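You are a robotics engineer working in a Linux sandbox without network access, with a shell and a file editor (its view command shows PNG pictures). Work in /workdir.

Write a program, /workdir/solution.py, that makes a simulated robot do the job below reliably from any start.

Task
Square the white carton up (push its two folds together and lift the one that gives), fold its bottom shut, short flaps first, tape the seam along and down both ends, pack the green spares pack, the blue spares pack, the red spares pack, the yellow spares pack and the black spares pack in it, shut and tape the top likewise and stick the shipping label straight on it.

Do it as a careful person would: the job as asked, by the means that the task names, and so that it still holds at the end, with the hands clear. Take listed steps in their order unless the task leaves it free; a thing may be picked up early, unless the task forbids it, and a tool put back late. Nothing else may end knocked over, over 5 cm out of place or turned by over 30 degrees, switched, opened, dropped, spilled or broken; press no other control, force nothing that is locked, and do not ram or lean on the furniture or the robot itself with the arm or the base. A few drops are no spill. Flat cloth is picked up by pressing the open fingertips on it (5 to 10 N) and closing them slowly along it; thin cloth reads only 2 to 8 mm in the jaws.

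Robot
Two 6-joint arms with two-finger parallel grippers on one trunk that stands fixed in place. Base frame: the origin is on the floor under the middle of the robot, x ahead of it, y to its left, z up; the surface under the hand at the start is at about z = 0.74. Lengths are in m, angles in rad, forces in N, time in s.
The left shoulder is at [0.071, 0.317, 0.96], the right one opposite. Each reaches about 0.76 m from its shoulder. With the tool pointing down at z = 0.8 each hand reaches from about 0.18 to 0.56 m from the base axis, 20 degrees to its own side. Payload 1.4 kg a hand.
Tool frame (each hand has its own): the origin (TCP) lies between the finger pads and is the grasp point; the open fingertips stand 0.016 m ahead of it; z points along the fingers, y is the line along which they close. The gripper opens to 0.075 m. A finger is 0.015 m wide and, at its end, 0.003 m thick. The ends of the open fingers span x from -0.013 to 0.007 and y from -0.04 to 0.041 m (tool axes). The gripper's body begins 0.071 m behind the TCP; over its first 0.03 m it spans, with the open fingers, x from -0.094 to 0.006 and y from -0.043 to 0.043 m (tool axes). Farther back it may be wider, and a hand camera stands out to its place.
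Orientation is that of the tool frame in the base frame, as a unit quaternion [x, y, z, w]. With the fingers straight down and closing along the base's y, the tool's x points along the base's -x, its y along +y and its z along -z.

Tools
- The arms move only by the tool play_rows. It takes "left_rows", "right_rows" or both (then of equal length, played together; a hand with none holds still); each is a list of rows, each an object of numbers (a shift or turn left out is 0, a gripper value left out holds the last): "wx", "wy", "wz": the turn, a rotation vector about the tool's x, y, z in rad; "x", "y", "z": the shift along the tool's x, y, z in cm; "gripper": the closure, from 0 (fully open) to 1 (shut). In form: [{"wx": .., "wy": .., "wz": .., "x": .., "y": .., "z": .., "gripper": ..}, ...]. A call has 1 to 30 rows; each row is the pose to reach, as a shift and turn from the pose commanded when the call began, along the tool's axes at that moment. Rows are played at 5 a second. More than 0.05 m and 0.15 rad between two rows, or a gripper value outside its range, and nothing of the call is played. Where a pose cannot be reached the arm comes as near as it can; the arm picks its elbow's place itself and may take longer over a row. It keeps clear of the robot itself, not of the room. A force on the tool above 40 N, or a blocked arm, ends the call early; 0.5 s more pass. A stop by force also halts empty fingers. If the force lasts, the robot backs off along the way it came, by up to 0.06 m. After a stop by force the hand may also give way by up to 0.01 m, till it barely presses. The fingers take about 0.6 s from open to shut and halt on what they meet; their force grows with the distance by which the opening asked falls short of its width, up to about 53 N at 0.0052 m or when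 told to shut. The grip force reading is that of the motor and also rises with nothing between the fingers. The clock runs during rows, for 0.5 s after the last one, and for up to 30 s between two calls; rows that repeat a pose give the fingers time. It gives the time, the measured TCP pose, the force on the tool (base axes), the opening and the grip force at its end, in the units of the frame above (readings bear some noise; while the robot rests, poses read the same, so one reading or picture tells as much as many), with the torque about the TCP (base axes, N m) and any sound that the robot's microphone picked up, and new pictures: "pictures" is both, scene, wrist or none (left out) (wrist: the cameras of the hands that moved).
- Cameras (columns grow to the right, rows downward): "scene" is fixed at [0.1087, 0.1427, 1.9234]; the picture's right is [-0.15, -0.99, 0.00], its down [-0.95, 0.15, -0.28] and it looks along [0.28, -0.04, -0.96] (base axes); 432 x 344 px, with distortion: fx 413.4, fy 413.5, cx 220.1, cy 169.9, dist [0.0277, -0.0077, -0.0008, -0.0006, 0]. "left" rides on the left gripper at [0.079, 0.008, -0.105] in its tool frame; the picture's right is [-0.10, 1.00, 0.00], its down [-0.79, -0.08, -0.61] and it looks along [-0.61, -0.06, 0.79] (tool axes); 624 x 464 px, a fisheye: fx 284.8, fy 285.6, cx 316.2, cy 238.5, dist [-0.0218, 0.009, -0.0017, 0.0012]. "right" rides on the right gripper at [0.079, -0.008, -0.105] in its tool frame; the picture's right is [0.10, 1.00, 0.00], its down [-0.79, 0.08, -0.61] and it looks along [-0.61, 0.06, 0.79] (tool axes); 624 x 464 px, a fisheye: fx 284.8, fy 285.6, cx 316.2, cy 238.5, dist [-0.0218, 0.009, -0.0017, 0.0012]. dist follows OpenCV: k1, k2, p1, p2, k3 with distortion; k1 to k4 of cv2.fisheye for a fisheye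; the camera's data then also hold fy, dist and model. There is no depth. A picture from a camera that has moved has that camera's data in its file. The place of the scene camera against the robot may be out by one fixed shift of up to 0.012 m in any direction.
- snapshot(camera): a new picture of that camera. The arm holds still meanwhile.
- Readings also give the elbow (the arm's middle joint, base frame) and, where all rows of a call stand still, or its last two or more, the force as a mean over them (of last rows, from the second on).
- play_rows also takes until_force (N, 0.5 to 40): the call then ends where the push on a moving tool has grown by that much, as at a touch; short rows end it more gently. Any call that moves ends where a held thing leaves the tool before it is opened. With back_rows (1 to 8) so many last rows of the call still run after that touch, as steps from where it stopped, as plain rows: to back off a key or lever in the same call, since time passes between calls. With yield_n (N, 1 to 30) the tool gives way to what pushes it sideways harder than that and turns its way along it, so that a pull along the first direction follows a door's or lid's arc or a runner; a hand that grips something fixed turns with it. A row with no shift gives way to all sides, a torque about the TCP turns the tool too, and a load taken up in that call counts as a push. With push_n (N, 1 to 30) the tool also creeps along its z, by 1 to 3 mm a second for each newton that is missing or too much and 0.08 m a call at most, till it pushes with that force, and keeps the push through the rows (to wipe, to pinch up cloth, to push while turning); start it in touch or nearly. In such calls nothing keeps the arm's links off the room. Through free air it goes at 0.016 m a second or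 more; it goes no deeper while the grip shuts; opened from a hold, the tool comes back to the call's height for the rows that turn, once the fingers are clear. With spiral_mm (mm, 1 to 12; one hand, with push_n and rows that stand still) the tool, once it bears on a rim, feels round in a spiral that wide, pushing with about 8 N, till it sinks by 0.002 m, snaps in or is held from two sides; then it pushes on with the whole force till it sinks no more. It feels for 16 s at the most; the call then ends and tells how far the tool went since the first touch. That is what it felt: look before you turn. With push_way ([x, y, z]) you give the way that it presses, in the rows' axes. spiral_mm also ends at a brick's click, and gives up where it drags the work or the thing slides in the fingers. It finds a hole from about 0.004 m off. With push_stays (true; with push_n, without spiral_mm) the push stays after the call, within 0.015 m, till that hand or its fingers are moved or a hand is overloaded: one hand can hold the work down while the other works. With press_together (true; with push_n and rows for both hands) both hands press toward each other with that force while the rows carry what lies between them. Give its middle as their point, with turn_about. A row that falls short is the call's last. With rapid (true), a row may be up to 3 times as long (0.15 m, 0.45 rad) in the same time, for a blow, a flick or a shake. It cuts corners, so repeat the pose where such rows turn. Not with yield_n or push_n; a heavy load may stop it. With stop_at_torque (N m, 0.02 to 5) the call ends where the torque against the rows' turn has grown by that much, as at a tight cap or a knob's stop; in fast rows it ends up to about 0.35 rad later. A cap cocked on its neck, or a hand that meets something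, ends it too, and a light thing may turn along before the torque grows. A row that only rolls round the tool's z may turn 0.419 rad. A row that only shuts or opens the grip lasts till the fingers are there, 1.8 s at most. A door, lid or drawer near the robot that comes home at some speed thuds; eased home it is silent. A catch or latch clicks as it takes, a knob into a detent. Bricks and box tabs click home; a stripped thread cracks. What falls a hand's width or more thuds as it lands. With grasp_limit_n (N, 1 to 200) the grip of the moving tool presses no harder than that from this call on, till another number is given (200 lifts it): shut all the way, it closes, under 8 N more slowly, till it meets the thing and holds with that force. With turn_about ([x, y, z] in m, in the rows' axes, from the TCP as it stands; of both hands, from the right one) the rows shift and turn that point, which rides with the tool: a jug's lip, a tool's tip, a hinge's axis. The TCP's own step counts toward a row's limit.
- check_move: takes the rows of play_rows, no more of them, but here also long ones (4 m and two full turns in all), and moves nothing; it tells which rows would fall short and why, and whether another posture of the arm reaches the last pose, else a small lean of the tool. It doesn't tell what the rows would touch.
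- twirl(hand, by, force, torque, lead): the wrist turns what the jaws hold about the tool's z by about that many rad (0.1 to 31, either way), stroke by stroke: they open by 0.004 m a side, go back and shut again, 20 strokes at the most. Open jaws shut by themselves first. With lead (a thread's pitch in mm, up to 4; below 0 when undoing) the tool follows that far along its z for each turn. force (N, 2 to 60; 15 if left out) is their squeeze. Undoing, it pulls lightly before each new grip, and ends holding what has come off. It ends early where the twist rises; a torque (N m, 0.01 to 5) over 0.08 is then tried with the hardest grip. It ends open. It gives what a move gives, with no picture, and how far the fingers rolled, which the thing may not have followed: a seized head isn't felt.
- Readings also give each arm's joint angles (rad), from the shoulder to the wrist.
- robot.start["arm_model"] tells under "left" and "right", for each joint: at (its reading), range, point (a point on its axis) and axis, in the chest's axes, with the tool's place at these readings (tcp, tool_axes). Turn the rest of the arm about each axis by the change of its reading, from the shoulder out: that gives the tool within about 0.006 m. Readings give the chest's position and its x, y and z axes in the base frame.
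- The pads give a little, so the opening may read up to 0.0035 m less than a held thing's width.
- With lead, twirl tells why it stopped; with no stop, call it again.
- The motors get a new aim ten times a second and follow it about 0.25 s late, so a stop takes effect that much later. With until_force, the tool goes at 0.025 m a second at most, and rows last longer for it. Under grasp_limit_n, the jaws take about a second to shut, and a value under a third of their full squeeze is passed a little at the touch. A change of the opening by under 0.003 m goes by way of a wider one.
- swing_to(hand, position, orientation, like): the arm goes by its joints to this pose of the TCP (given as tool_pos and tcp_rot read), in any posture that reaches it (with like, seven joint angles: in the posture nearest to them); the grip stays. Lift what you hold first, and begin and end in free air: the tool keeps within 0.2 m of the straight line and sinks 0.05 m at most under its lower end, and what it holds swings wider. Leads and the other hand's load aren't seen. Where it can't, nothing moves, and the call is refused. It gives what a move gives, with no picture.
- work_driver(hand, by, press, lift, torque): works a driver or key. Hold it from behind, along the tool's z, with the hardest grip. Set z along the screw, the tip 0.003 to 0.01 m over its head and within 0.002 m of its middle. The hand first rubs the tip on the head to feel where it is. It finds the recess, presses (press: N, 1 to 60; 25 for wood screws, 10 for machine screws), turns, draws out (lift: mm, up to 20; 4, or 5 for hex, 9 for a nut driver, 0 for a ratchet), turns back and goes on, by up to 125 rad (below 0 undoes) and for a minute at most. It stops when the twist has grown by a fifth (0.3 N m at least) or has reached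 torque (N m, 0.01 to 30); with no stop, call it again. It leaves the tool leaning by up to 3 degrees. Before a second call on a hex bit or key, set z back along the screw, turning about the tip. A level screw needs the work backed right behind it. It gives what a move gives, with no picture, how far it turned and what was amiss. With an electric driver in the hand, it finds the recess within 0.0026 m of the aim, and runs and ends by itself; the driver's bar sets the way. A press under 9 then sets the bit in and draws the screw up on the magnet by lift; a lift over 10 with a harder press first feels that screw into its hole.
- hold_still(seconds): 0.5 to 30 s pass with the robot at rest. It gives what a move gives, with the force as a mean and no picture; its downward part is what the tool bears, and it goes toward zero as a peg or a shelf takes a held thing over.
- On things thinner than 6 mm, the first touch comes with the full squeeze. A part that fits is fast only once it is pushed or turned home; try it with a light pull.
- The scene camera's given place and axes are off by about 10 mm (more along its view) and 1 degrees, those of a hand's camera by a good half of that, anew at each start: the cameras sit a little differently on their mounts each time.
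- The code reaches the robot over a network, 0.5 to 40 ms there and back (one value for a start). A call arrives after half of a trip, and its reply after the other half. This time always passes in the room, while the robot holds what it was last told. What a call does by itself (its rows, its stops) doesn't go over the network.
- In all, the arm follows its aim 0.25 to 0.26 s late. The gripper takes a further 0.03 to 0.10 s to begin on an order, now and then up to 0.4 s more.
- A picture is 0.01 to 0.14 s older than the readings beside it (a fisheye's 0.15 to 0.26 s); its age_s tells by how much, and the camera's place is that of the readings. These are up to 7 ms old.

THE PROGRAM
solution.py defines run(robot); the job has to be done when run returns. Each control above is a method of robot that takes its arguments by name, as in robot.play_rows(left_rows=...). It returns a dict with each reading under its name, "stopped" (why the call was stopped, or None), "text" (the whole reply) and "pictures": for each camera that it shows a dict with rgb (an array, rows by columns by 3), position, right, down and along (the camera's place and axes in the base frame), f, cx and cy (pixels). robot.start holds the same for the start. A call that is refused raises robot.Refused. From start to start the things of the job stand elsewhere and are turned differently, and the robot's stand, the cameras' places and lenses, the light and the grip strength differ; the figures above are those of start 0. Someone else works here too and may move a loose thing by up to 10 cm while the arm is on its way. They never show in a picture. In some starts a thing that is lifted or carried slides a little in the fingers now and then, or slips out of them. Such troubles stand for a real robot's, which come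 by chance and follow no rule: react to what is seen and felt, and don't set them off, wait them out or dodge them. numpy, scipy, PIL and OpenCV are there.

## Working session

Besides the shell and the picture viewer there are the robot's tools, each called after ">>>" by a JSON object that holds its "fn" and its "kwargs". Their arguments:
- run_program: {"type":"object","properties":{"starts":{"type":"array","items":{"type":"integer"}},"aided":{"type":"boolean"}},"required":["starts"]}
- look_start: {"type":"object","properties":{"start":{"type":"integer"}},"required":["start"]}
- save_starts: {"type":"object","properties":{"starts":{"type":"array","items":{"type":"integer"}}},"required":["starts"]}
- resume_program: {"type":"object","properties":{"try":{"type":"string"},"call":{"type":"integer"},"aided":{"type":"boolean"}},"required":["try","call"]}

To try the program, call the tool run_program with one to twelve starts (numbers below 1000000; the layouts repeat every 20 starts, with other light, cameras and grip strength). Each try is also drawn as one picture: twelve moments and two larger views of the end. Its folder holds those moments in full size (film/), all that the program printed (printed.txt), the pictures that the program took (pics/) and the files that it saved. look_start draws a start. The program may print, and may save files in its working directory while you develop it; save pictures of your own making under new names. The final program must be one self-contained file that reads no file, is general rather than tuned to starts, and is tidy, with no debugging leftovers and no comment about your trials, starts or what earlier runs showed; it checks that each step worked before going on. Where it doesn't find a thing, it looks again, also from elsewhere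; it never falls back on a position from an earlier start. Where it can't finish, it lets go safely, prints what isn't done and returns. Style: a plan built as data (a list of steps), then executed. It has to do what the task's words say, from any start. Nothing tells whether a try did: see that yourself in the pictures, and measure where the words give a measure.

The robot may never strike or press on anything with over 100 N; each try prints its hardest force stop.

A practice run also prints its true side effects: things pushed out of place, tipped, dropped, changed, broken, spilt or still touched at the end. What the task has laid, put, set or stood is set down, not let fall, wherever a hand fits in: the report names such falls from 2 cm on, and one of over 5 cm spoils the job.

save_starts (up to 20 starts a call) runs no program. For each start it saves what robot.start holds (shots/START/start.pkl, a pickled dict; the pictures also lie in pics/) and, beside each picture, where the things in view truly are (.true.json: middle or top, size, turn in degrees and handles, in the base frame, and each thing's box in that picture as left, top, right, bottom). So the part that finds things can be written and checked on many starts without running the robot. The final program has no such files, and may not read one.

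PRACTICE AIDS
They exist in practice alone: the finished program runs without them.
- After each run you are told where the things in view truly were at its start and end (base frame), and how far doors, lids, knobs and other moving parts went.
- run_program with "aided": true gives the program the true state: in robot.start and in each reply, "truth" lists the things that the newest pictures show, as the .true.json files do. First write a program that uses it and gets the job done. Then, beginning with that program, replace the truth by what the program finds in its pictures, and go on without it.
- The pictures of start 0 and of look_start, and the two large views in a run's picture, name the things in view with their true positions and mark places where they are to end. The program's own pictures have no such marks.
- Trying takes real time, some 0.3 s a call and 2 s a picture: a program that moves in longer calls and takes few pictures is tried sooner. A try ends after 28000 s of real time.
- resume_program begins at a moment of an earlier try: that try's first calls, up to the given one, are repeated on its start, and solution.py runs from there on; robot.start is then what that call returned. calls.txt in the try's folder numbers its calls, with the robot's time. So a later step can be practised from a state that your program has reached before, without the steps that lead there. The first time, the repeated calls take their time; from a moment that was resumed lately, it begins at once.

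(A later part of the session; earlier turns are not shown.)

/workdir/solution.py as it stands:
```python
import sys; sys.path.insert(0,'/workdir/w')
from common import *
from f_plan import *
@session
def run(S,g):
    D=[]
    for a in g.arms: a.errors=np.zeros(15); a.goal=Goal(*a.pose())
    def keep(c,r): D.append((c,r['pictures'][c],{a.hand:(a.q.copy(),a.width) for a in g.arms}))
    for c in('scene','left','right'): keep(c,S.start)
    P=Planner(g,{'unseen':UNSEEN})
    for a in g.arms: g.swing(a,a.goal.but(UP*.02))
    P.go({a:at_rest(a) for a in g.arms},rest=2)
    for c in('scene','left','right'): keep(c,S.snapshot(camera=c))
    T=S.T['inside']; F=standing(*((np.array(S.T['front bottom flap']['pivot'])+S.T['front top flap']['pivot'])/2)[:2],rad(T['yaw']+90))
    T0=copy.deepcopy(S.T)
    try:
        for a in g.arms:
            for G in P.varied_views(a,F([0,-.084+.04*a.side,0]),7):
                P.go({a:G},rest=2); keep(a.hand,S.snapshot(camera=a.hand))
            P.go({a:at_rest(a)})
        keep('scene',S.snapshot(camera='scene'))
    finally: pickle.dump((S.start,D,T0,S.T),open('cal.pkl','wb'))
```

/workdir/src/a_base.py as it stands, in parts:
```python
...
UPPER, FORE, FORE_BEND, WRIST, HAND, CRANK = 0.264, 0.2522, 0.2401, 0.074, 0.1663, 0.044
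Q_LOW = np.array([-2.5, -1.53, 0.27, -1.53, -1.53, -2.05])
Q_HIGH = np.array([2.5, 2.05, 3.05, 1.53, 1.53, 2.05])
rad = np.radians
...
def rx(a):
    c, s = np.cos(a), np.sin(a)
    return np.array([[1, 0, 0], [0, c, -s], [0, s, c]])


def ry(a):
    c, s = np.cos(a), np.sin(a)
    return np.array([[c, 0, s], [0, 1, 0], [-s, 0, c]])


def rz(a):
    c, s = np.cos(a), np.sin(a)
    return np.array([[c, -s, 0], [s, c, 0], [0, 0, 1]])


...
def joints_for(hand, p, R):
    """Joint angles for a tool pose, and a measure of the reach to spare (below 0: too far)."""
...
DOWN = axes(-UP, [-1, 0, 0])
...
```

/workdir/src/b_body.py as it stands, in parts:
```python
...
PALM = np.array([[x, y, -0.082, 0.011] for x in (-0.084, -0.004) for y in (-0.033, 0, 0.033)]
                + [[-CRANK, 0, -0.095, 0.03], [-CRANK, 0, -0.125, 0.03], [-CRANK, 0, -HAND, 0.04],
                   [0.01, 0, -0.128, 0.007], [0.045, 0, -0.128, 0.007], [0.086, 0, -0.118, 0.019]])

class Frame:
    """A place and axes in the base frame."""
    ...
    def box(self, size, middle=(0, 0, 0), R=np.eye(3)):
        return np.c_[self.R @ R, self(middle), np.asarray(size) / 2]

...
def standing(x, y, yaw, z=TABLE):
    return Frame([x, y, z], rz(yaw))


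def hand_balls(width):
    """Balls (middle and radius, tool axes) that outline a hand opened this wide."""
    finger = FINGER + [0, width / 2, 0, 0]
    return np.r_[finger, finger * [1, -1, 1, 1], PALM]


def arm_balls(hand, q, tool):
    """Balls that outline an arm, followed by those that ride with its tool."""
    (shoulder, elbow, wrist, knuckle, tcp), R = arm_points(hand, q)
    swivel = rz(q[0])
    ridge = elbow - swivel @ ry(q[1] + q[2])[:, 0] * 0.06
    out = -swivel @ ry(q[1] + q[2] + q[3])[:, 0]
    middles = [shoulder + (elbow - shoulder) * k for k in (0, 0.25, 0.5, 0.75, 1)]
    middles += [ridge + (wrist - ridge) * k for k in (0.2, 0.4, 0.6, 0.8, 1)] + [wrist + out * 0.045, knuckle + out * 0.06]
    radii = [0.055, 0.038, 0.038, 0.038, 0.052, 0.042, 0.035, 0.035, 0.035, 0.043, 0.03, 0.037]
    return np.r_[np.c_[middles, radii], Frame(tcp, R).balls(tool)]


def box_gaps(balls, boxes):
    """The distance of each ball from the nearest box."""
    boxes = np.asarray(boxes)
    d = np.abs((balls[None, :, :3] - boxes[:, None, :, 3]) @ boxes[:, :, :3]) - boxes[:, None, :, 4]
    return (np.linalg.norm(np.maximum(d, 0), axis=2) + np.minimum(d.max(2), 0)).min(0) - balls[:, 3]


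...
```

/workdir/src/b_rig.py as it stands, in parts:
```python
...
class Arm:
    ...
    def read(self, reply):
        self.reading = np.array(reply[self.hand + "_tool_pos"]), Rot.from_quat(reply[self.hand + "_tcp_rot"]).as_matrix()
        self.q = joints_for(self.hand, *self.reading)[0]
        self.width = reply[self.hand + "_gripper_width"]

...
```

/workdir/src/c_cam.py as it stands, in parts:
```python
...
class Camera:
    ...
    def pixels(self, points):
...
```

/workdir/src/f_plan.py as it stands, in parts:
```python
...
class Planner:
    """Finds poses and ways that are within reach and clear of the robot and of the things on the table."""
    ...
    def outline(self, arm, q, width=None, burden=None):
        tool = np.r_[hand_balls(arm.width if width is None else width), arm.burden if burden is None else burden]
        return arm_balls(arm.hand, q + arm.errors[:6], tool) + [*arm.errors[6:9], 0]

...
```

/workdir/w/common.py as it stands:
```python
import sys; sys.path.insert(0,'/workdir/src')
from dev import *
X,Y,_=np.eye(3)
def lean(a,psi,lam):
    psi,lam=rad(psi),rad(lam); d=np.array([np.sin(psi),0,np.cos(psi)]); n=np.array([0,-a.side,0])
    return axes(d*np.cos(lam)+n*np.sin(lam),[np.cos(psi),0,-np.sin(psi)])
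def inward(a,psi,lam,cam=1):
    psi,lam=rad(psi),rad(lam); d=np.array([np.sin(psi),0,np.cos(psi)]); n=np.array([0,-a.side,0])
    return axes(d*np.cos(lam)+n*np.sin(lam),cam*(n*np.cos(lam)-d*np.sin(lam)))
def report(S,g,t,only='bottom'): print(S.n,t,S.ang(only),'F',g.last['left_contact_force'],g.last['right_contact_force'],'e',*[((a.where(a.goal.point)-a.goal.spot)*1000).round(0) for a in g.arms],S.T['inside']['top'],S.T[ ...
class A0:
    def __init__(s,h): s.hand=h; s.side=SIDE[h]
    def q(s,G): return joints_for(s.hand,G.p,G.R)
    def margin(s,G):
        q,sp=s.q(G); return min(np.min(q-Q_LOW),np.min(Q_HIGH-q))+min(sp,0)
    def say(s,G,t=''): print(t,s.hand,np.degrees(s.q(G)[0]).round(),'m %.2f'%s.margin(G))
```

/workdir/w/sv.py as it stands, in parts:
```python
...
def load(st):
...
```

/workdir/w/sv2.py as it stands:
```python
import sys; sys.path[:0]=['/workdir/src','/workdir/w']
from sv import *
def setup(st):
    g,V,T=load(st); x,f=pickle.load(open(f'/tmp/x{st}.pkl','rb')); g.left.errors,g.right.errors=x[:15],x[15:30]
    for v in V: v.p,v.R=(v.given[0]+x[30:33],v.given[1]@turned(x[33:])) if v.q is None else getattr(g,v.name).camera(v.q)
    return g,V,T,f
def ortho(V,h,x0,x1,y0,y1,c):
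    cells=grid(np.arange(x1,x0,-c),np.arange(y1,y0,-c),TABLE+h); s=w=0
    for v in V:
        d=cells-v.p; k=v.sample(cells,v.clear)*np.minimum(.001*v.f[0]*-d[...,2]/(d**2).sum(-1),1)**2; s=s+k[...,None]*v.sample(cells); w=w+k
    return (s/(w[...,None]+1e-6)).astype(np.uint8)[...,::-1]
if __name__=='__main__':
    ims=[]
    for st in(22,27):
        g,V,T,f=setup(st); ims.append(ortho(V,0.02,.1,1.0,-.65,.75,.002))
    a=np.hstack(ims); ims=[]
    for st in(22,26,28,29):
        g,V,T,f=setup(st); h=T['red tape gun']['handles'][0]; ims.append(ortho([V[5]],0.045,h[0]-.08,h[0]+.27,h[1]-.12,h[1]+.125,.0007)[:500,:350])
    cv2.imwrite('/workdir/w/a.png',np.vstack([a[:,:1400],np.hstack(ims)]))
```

View /workdir/w/a.png

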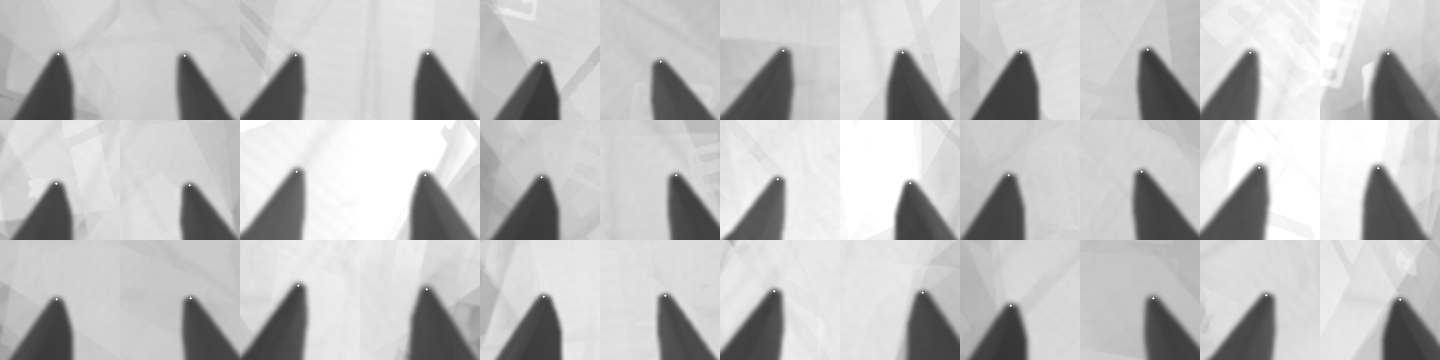

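```bash
cd /workdir; for r in 022 023 024 025; do echo == $r; cut -c1-170 runs/${r}_start0/printed.txt | tail -22; done; grep -l "def clamp" runs/*/solution.py | head -3; cut -c1-200 runs/027_start0/printed.txt | tail -28
```

```text
== 022
11 down  bw=178 lw=2 rw=2 [0.448, -0.125, 0.75] F [0.4, 0.3, 0.8] [-1.1, -0.2, 1.5] e [-1. -0.  2.] [-1. -0.  1.]
15 in  bw=178 lw=2 rw=2 [0.448, -0.122, 0.749] F [0.7, 2.5, 1.6] [5.1, -0.4, -1.0] e [-2.  1. -2.] [-4.  2.  0.]
16 8  bw=178 lw=2 rw=2 [0.449, -0.121, 0.76] F [-4.9, 10.0, 1.8] [3.1, -9.8, -2.6] e [-0. -5. -1.] [-4.  5.  1.]
17 15  bw=178 lw=2 rw=2 [0.45, -0.12, 0.779] F [-5.2, 14.4, -0.6] [4.7, -13.9, -1.5] e [ 2. -6. -0.] [-3.  5.  1.]
20 25  bw=178 lw=2 rw=2 [0.452, -0.115, 0.802] F [-4.4, 14.7, 2.1] [5.4, -16.0, 0.7] e [ 1. -5. -1.] [ 1. -0. -4.]
21 40  bw=164 lw=16 rw=16 [0.449, -0.102, 0.834] F [-4.8, 6.6, 4.8] [3.3, -10.5, -0.7] e [ 0.  1. -2.] [  5. -10. -10.]
22 60  bw=123 lw=57 rw=57 [0.427, -0.042, 0.886] F [-4.5, 3.5, 3.7] [4.6, -6.5, 6.0] e [-0.  2. -2.] [-1.  1.  4.]
23 80  bw=99 lw=81 rw=81 [0.409, 0.019, 0.911] F [-1.4, 4.4, 5.7] [3.3, -2.5, 7.5] e [-1.  2. -2.] [-3.  5.  9.]
24 95  bw=86 lw=94 rw=94 [0.398, 0.057, 0.913] F [-3.1, 4.2, 7.0] [-5.0, -3.6, 1.4] e [-1.  2. -1.] [-1.  1.  0.]
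28 slid  bw=81 lw=99 rw=99 [0.42, -0.108, 0.912] F [-3.8, 1.3, 1.0] [2.8, 0.0, 1.0] e [ 0. -4.  3.] [-2.  2. -1.]
29 100  bw=74 lw=106 rw=106 [0.42, -0.089, 0.909] F [-3.7, 1.3, 1.1] [-4.2, -1.2, 4.6] e [ 0. -4.  3.] [ 0.  4. -2.]
33 left away  bw=77 lw=103 rw=103 [0.42, -0.09, 0.909] F [1.3, 0.9, -0.6] [-2.9, 0.3, 3.8] e [  0.  -1. -17.] [ 0.  3. -3.]
34 115  bw=62 lw=118 rw=118 [0.42, -0.047, 0.893] F [0.7, 0.7, -1.1] [-4.8, 0.0, 3.7] e [ -1.   2. -16.] [-0.  3. -3.]
35 130  bw=46 lw=134 rw=134 [0.42, -0.01, 0.866] F [1.0, -0.1, -1.1] [-4.9, -0.3, 1.2] e [ -1.   2. -16.] [-1.  3. -4.]
36 145  bw=45 lw=135 rw=135 [0.421, 0.012, 0.863] F [0.8, 1.0, -0.4] [1.0, -11.5, 31.2] e [ -1.   2. -16.] [-5. -1. 17.]
['run:57', 'run:28', 'move:134', 'w:54', 'play:156', 'check_stop:110'] Trouble('the move was stopped: stopped in row 3 (right hand): the force on the tool passed its limi
real 36
== 023
120 133.9 | 110 125.8 | 100 117.3 | 90 109.4 | 80 101.9 | 70 94.7 | 60 88.2 | 44 free  bw=92 lw=88 rw=88 [0.421, -0.161, 0.913] F [0.8, -0.4, -0.3] [-1.3, 0.4, 17.0] e [ 
45 V  bw=79 lw=101 rw=101 [0.423, -0.104, 0.91] F [0.1, 0.3, -0.3] [-0.1, -0.8, -2.0] e [ -1.   2. -16.] [-2. -2. -1.]
46 over  bw=45 lw=135 rw=135 [0.426, -0.001, 0.864] F [0.6, -0.1, 0.3] [-4.2, -3.8, 3.5] e [ -1.   2. -15.] [ 0. -3. -7.]
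120 132.9 | 110 125.0 | 100 116.5 | 90 108.4 | 80 100.6 | 70 93.6 | 60 86.4 | 54 free  bw=94 rw=86 [0.425, -0.162, 0.913] F [1.1, 0.5, -0.2] [-2.8, -0.2, 15.9] e [ -1.   
55 V  bw=78 lw=102 rw=102 [0.425, -0.104, 0.909] F [1.1, -0.3, -1.2] [1.9, -0.5, -1.6] e [ -1.   2. -15.] [-1. -2. -2.]
56 over  bw=45 lw=135 rw=135 [0.428, -0.002, 0.864] F [0.3, -0.2, -0.9] [-4.7, -3.6, 1.6] e [ -1.   2. -15.] [ 2. -3. -6.]
120 133.0 | 110 124.9 | 100 116.3 | 90 108.3 | 80 100.4 | 70 93.2 | 60 85.7 | 65 free  bw=94 rw=86 [0.429, -0.163, 0.913] F [0.4, 0.6, -0.5] [-2.1, -0.5, 16.8] e [ -1.   
real 52
== 024
37 up  bw=70 lw=110 rw=110 [0.425, -0.063, 0.903] F [0.7, 1.4, -1.3] [2.6, 1.4, 0.0] e [ -1.   2. -16.] [ 4. -1. -1.]
38 115  bw=85 lw=95 rw=95 [0.426, -0.106, 0.913] F [0.2, -0.2, 0.0] [4.6, 1.0, 0.2] e [ -1.   2. -16.] [2. 1. 1.]
39 100  bw=109 lw=71 rw=71 [0.428, -0.177, 0.904] F [0.9, 0.0, -1.0] [3.0, 0.5, -0.5] e [ -1.   2. -16.] [2. 0. 1.]
40 85  bw=112 lw=68 rw=68 [0.428, -0.185, 0.901] F [1.2, 1.0, -0.3] [-4.1, 0.0, -1.0] e [ -1.   2. -16.] [ 2. -1.  0.]
41 70  bw=112 rw=68 [0.428, -0.185, 0.901] F [0.6, 0.1, 0.2] [-4.4, 1.7, -0.7] e [ -1.   2. -16.] [ 0. -0.  0.]
42 55  bw=112 rw=68 [0.428, -0.185, 0.901] F [0.5, 0.1, -0.7] [-4.5, 2.1, -0.4] e [ -1.   2. -16.] [ 1. -0. -0.]
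44 away  bw=112 rw=68 [0.428, -0.185, 0.901] F [0.8, -0.4, -0.3] [3.2, 0.1, 1.0] e [ -1.   2. -16.] [ 0.  2. -1.]
45 later  bw=112 rw=68 [0.428, -0.185, 0.901] F [0.8, -0.4, -0.3] [3.2, 0.1, 1.0] e [ -1.   2. -16.] [ 0.  2. -1.]
real 12
== 025
130 124.0 | 115 109.7 | 105 99.6 | 95 93.1 | 85 92.3 | 75 92.3 | 65 92.3 | 46 free  bw=88 rw=92 [0.422, -0.123, 0.913] F [0.5, -0.7, -0.6] [-4.4, 1.3, 0.1] e [ -1.   2. -
51 over  bw=46 lw=134 rw=134 [0.423, -0.014, 0.865] F [-4.7, -2.6, 0.5] [-5.1, -1.6, 1.1] e [-1.  2.  1.] [ 1.  2. -6.]
130 124.5 | 115 110.0 | 105 100.0 | 95 93.2 | 85 92.4 | 75 92.4 | 65 92.4 | 60 free  bw=88 lw=92 rw=92 [0.424, -0.126, 0.913] F [-2.7, -1.1, 0.5] [-4.4, 1.0, -0.3] e [-1.
65 over  bw=46 lw=134 rw=134 [0.424, -0.016, 0.867] F [-4.4, -2.4, 0.8] [-5.3, -1.9, 1.7] e [-2.  1.  1.] [-0.  4. -5.]
130 124.4 | 115 110.2 | 105 99.9 | 95 93.2 | 85 92.4 | 75 92.4 | 65 92.4 | 75 free  bw=88 lw=92 rw=92 [0.428, -0.128, 0.913] F [-1.3, -1.6, 0.7] [-5.1, 1.8, -0.1] e [-2. 
80 over  bw=46 lw=134 rw=134 [0.426, -0.019, 0.866] F [-1.8, -1.5, 1.1] [-3.8, -0.9, 2.4] e [0. 1. 0.] [ 0.  2. -5.]
130 124.0 | 115 109.8 | 105 99.6 | 95 94.2 | 85 93.5 | 75 93.5 | 65 93.5 | 91 free  bw=86 lw=94 rw=94 [0.43, -0.128, 0.913] F [0.1, 0.0, 0.1] [-4.7, 1.7, -0.1] e [-1.  0.
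94 later  bw=86 lw=94 rw=94 [0.43, -0.128, 0.913] F [-0.1, 0.2, 0.4] [3.2, -0.7, 1.3] e [-1.  1. -0.] [-2.  4.  1.]
real 141
runs/026_start0/solution.py
86 ready  bbf=0 bw=90 fbf=0 lbf=83 lw=90 rbf=81 rw=90 F [-6.3, 2.6, -2.4] [-2.7, -1.7, -1.2] e [ 1. -1.  3.] [ 1. -2. -2.] [0.441, 0.001, 0.921] -90.0
87 0  bbf=2 bw=92 fbf=1 lbf=83 lw=88 rbf=81 rw=88 F [7.3, -1.8, 1.5] [-1.6, -0.7, -0.6] e [ 1.  0. -0.] [-1. -0. -1.] [0.44, 0.004, 0.921] -88.0
88 15  bbf=15 bw=90 fbf=12 lbf=83 lw=90 rbf=81 rw=90 F [9.5, -0.5, 0.9] [-6.8, -3.0, -1.2] e [ 4.  2. -3.] [1. 1. 1.] [0.445, -0.005, 0.921] -81.0
89 30  bbf=19 bw=90 fbf=16 lbf=83 lw=90 rbf=82 rw=90 F [11.3, 1.5, 2.5] [-11.3, -2.9, 0.8] e [17.  6.  2.] [-13.  -1.  -8.] [0.445, -0.003, 0.921] -80.0
90 45  bbf=18 bw=90 fbf=20 lbf=83 lw=90 rbf=82 rw=90 F [13.7, 4.1, 5.7] [-16.0, -7.1, 7.7] e [36.  6. 10.] [-20.   1.  -1.] [0.449, -0.002, 0.921] -79.0
91 60  bbf=20 bw=90 fbf=22 lbf=83 lw=90 rbf=83 rw=90 F [16.7, 4.5, 9.6] [-17.1, -10.1, 16.6] e [53.  7. 20.] [-23.   4.   8.] [0.457, 0.0, 0.92] -79.0
92 75  bbf=23 bw=90 fbf=25 lbf=84 lw=90 rbf=84 rw=90 F [16.3, 7.1, 12.4] [-16.6, -11.1, 23.9] e [64.  8. 28.] [-22.   8.  19.] [0.466, 0.002, 0.919] -79.0
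['run:57', 'run:17', 'move:134', 'w:54', 'play:156', 'check_stop:110'] Trouble('the move was stopped: stopped in row 2 (right hand): the force on the tool passed its limit at 40 N (the readings are fr
real 13
```

```bash
cd /workdir; cat > /tmp/t6.py <<'E'
import sys; sys.path[:0]=['/workdir/src','/workdir/w']
from sv2 import *
g,V,T,f=setup(27); start,D,T0,T=pickle.load(open(f'/workdir/runs/054_start27/cal.pkl','rb')); P=Planner(g,{}); ims=[]
for k in(0,3):
    v=V[k]; im=cv2.resize((255*(v.rgb[...,::-1]/255.)**.6).astype(np.uint8),None,fx=4,fy=4,interpolation=cv2.INTER_CUBIC)
    B=P.outline(g.left,*D[k][2]['left'])
    for b in B:
        cv2.circle(im,(v.pixels(b[:3])*4+1.5).astype(int),int(4*v.f[0]*b[3]/((b[:3]-v.p)@v.R[:,2])),(0,255,255),1)
    c=(v.pixels(B[39,:3])*4).astype(int); ims.append(cv2.getRectSubPix(im,(700,800),(float(c[0]),float(c[1]))))
cv2.imwrite('/workdir/w/a.png',np.hstack(ims))
E
python3 /tmp/t6.py
```

```text
(no output)
```

View /workdir/w/a.png

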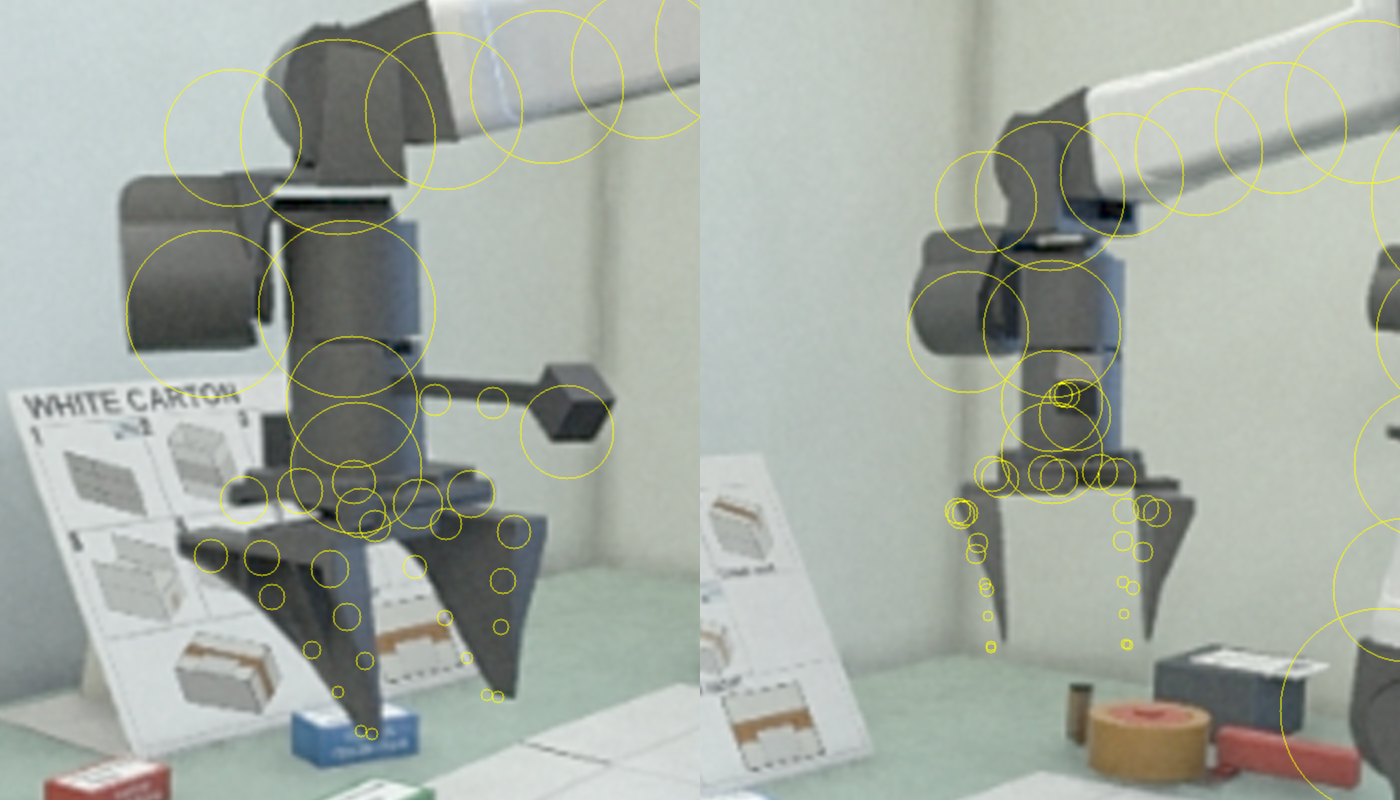

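```bash
cd /workdir; python3 - <<'E'
p='/workdir/src/b_body.py'; s=open(p).read()
if 'housing' not in s:
    s=s.replace('''    out = -swivel @ ry(q[1] + q[2] + q[3])[:, 0]
''','''    housing = Frame(knuckle, swivel @ ry(q[1] + q[2] + q[3]))([[-0.064, 0, -0.032], [-0.066, 0, -0.002]])
''').replace('[wrist + out * 0.045, knuckle + out * 0.06]','list(housing)').replace('0.043, 0.03, 0.037]','0.04, 0.03, 0.031]').replace('[0.086, 0, -0.118, 0.019]','[0.087, 0, -0.12, 0.018]').replace('[-CRANK, 0, -HAND, 0.04]','[-CRANK, 0, -HAND, 0.035]')
open(p,'w').write(s)
E
cat > /tmp/t7.py <<'E'
import sys; sys.path[:0]=['/workdir/src','/workdir/w']
from f_plan import *
def funnel(F):
    return np.array([F.box([.004,.244,.187],[s*.087,0,.0935]) for s in(1,-1)]+[F.box([.174,.004,.187],[0,s*.122,.0935]) for s in(1,-1)])
def room(F,B,x,y,z,w,opts):
    best=(-1,None); H=hand_balls(w)
    for o in opts:
        yaw,side,tilt=o; R=F.R@rz(rad(yaw))@rx(rad(side))@ry(rad(tilt))@DOWN; m=1
        for dz in(0,.05,.1,.2):
            q,sp=joints_for('left',F([x,y,z+dz]),R); m=min(m,.15*(min(np.min(q-Q_LOW),np.min(Q_HIGH-q))+min(sp,0))+(.02 if dz==.2 else 0))
            if m<best[0]: break
            if dz<.2: m=min(m,box_gaps(arm_balls('left',q,H),B).min())
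        if m>best[0]: best=(m,o)
    return best
opts=list(product((90,-90),(-14,-7,0,7,14),(-15,0,10,20,30)))
for c in((.40,.05,0),(.40,.12,-10),(.42,.12,15),(.42,.2,0)):
    F=standing(c[0],c[1],rad(c[2])); B=funnel(F); print(c)
    for x in(.045,.03,.015,0,-.015,-.03,-.045):
        print('%6.3f'%x,' '.join('%3.0f %-14s'%(1000*m,','.join(map(str,o))) for y in(.06,.04,.02,0,-.02,-.04,-.06) for m,o in[room(F,B,x,y,.036,.054,opts)]))
E
python3 /tmp/t7.py
```

```text
(0.4, 0.05, 0)
 0.045   3 -90,14,0        -3 -90,14,10       -0 90,-14,0         3 -90,14,0         3 -90,14,-15       1 -90,14,-15      -8 90,-14,20     
 0.030   6 -90,7,-15       -3 -90,14,10       -2 90,-7,0         10 -90,14,0         7 -90,14,-15       1 -90,14,-15      -7 90,-14,30     
 0.015   6 -90,7,-15       -3 -90,7,10        -4 90,-7,0          9 -90,14,0         7 -90,7,-15        1 -90,7,-15       -9 90,-14,30     
 0.000   6 -90,14,-15      -3 -90,14,10       -3 90,0,0           8 -90,14,0         7 -90,14,-15       1 -90,7,-15      -11 -90,14,-15    
-0.015   6 -90,7,-15       -3 -90,0,10        -5 -90,14,0         7 -90,7,0          7 -90,7,-15        1 -90,0,-15      -11 -90,7,-15     
-0.030   6 -90,-7,-15      -3 -90,0,10        -5 90,7,0           2 -90,0,0          7 -90,-7,-15       1 -90,0,-15      -11 -90,0,-15     
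-0.045   2 -90,-14,-15     -4 -90,-14,-15     -2 90,14,0         -2 90,14,10         3 -90,-14,-15      1 -90,-14,-15    -11 -90,0,-15     
(0.4, 0.12, -10)
 0.045   3 -90,14,-15       1 90,-14,-15       3 90,-14,-15       3 -90,14,0         3 -90,14,0         1 -90,14,-15       3 90,-14,0      
 0.030   6 -90,14,-15       1 90,-14,-15       7 90,-14,-15      15 -90,14,0         7 -90,14,-15       1 -90,14,-15       5 90,-14,0      
 0.015   6 -90,14,-15       1 90,-14,-15      10 -90,14,10       15 -90,14,0        17 90,-14,10       12 90,-14,20        7 90,-14,30     
 0.000   6 -90,14,-15       1 90,-14,-15       9 -90,7,10        15 90,-7,0         12 90,-7,10        16 90,-14,20        9 90,-14,30     
-0.015   6 -90,7,-15        1 -90,0,20         8 -90,0,10        13 -90,0,0         10 90,-7,10        10 90,-7,20        11 90,-7,30      
-0.030   2 -90,-7,-15       1 90,0,-15         6 -90,-7,10        5 -90,-7,0         7 -90,-7,-15       3 90,7,30          4 90,7,30       
-0.045  -3 -90,-14,0       -3 -90,-14,10      -5 -90,-14,0       -0 -90,-14,0       -3 90,14,20        -1 -90,-14,-15     -1 90,14,20      
(0.42, 0.12, 15)
 0.045   3 -90,14,0        -3 -90,14,10       -5 -90,14,0         3 -90,14,0         3 -90,14,-15       1 -90,14,-15     -11 -90,0,-15     
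 0.030   6 -90,7,-15       -3 -90,14,10       -5 -90,14,0         6 -90,14,0         7 -90,7,-15        1 -90,0,-15      -11 -90,0,-15     
 0.015   6 -90,14,-15      -3 -90,7,10        -5 -90,0,0          5 -90,14,0         7 -90,7,-15        1 -90,0,-15      -11 -90,0,-15     
 0.000   6 -90,0,-15       -3 -90,7,10        -5 -90,14,0         4 -90,14,0         7 -90,7,-15        1 -90,0,-15      -11 -90,0,-15     
-0.015   6 -90,0,-15       -3 -90,0,10        -5 -90,-7,0         3 -90,7,0          7 -90,0,-15        1 -90,-7,-15     -11 -90,7,-15     
-0.030   6 -90,-7,-15      -3 -90,-7,10       -5 -90,0,0          0 -90,0,0          7 -90,-7,-15       1 -90,-7,-15     -11 -90,7,-15     
-0.045   3 -90,-14,0       -4 -90,-14,-15     -5 -90,-14,0       -5 -90,-7,0         3 -90,-14,-15      1 -90,-14,-15    -11 -90,-7,-15    
(0.42, 0.2, 0)
 0.045   3 -90,14,-15       1 90,-14,-15       3 90,-14,-15       3 -90,14,0         3 -90,14,0         1 -90,14,-15       3 90,-14,0      
 0.030   6 -90,14,-15       1 90,-14,-15       7 90,-14,-15      14 -90,14,0         7 -90,14,-15       1 -90,7,-15        5 90,-14,-15    
 0.015   6 -90,14,-15       3 -90,14,20       12 -90,14,10       15 -90,14,0        17 90,-14,10       11 90,-14,20        7 90,-14,30     
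 0.000   6 -90,7,-15        3 -90,7,20        11 -90,7,10        15 90,-7,0         12 90,-14,10       16 90,-14,20       10 90,-14,30     
-0.015   6 -90,0,-15        3 -90,0,20        10 -90,7,10        12 -90,0,0         10 90,-7,10        10 90,-7,20        11 90,-7,30      
-0.030   2 -90,0,0          3 -90,-7,20        5 -90,-7,10        4 -90,-7,0         6 -90,-7,-15       3 90,7,30          4 90,7,30       
-0.045  -1 -90,-14,20      -3 -90,-14,10      -0 -90,-14,10      -1 -90,-14,0       -2 -90,-14,0       -2 -90,-14,-15     -1 90,14,20      
```

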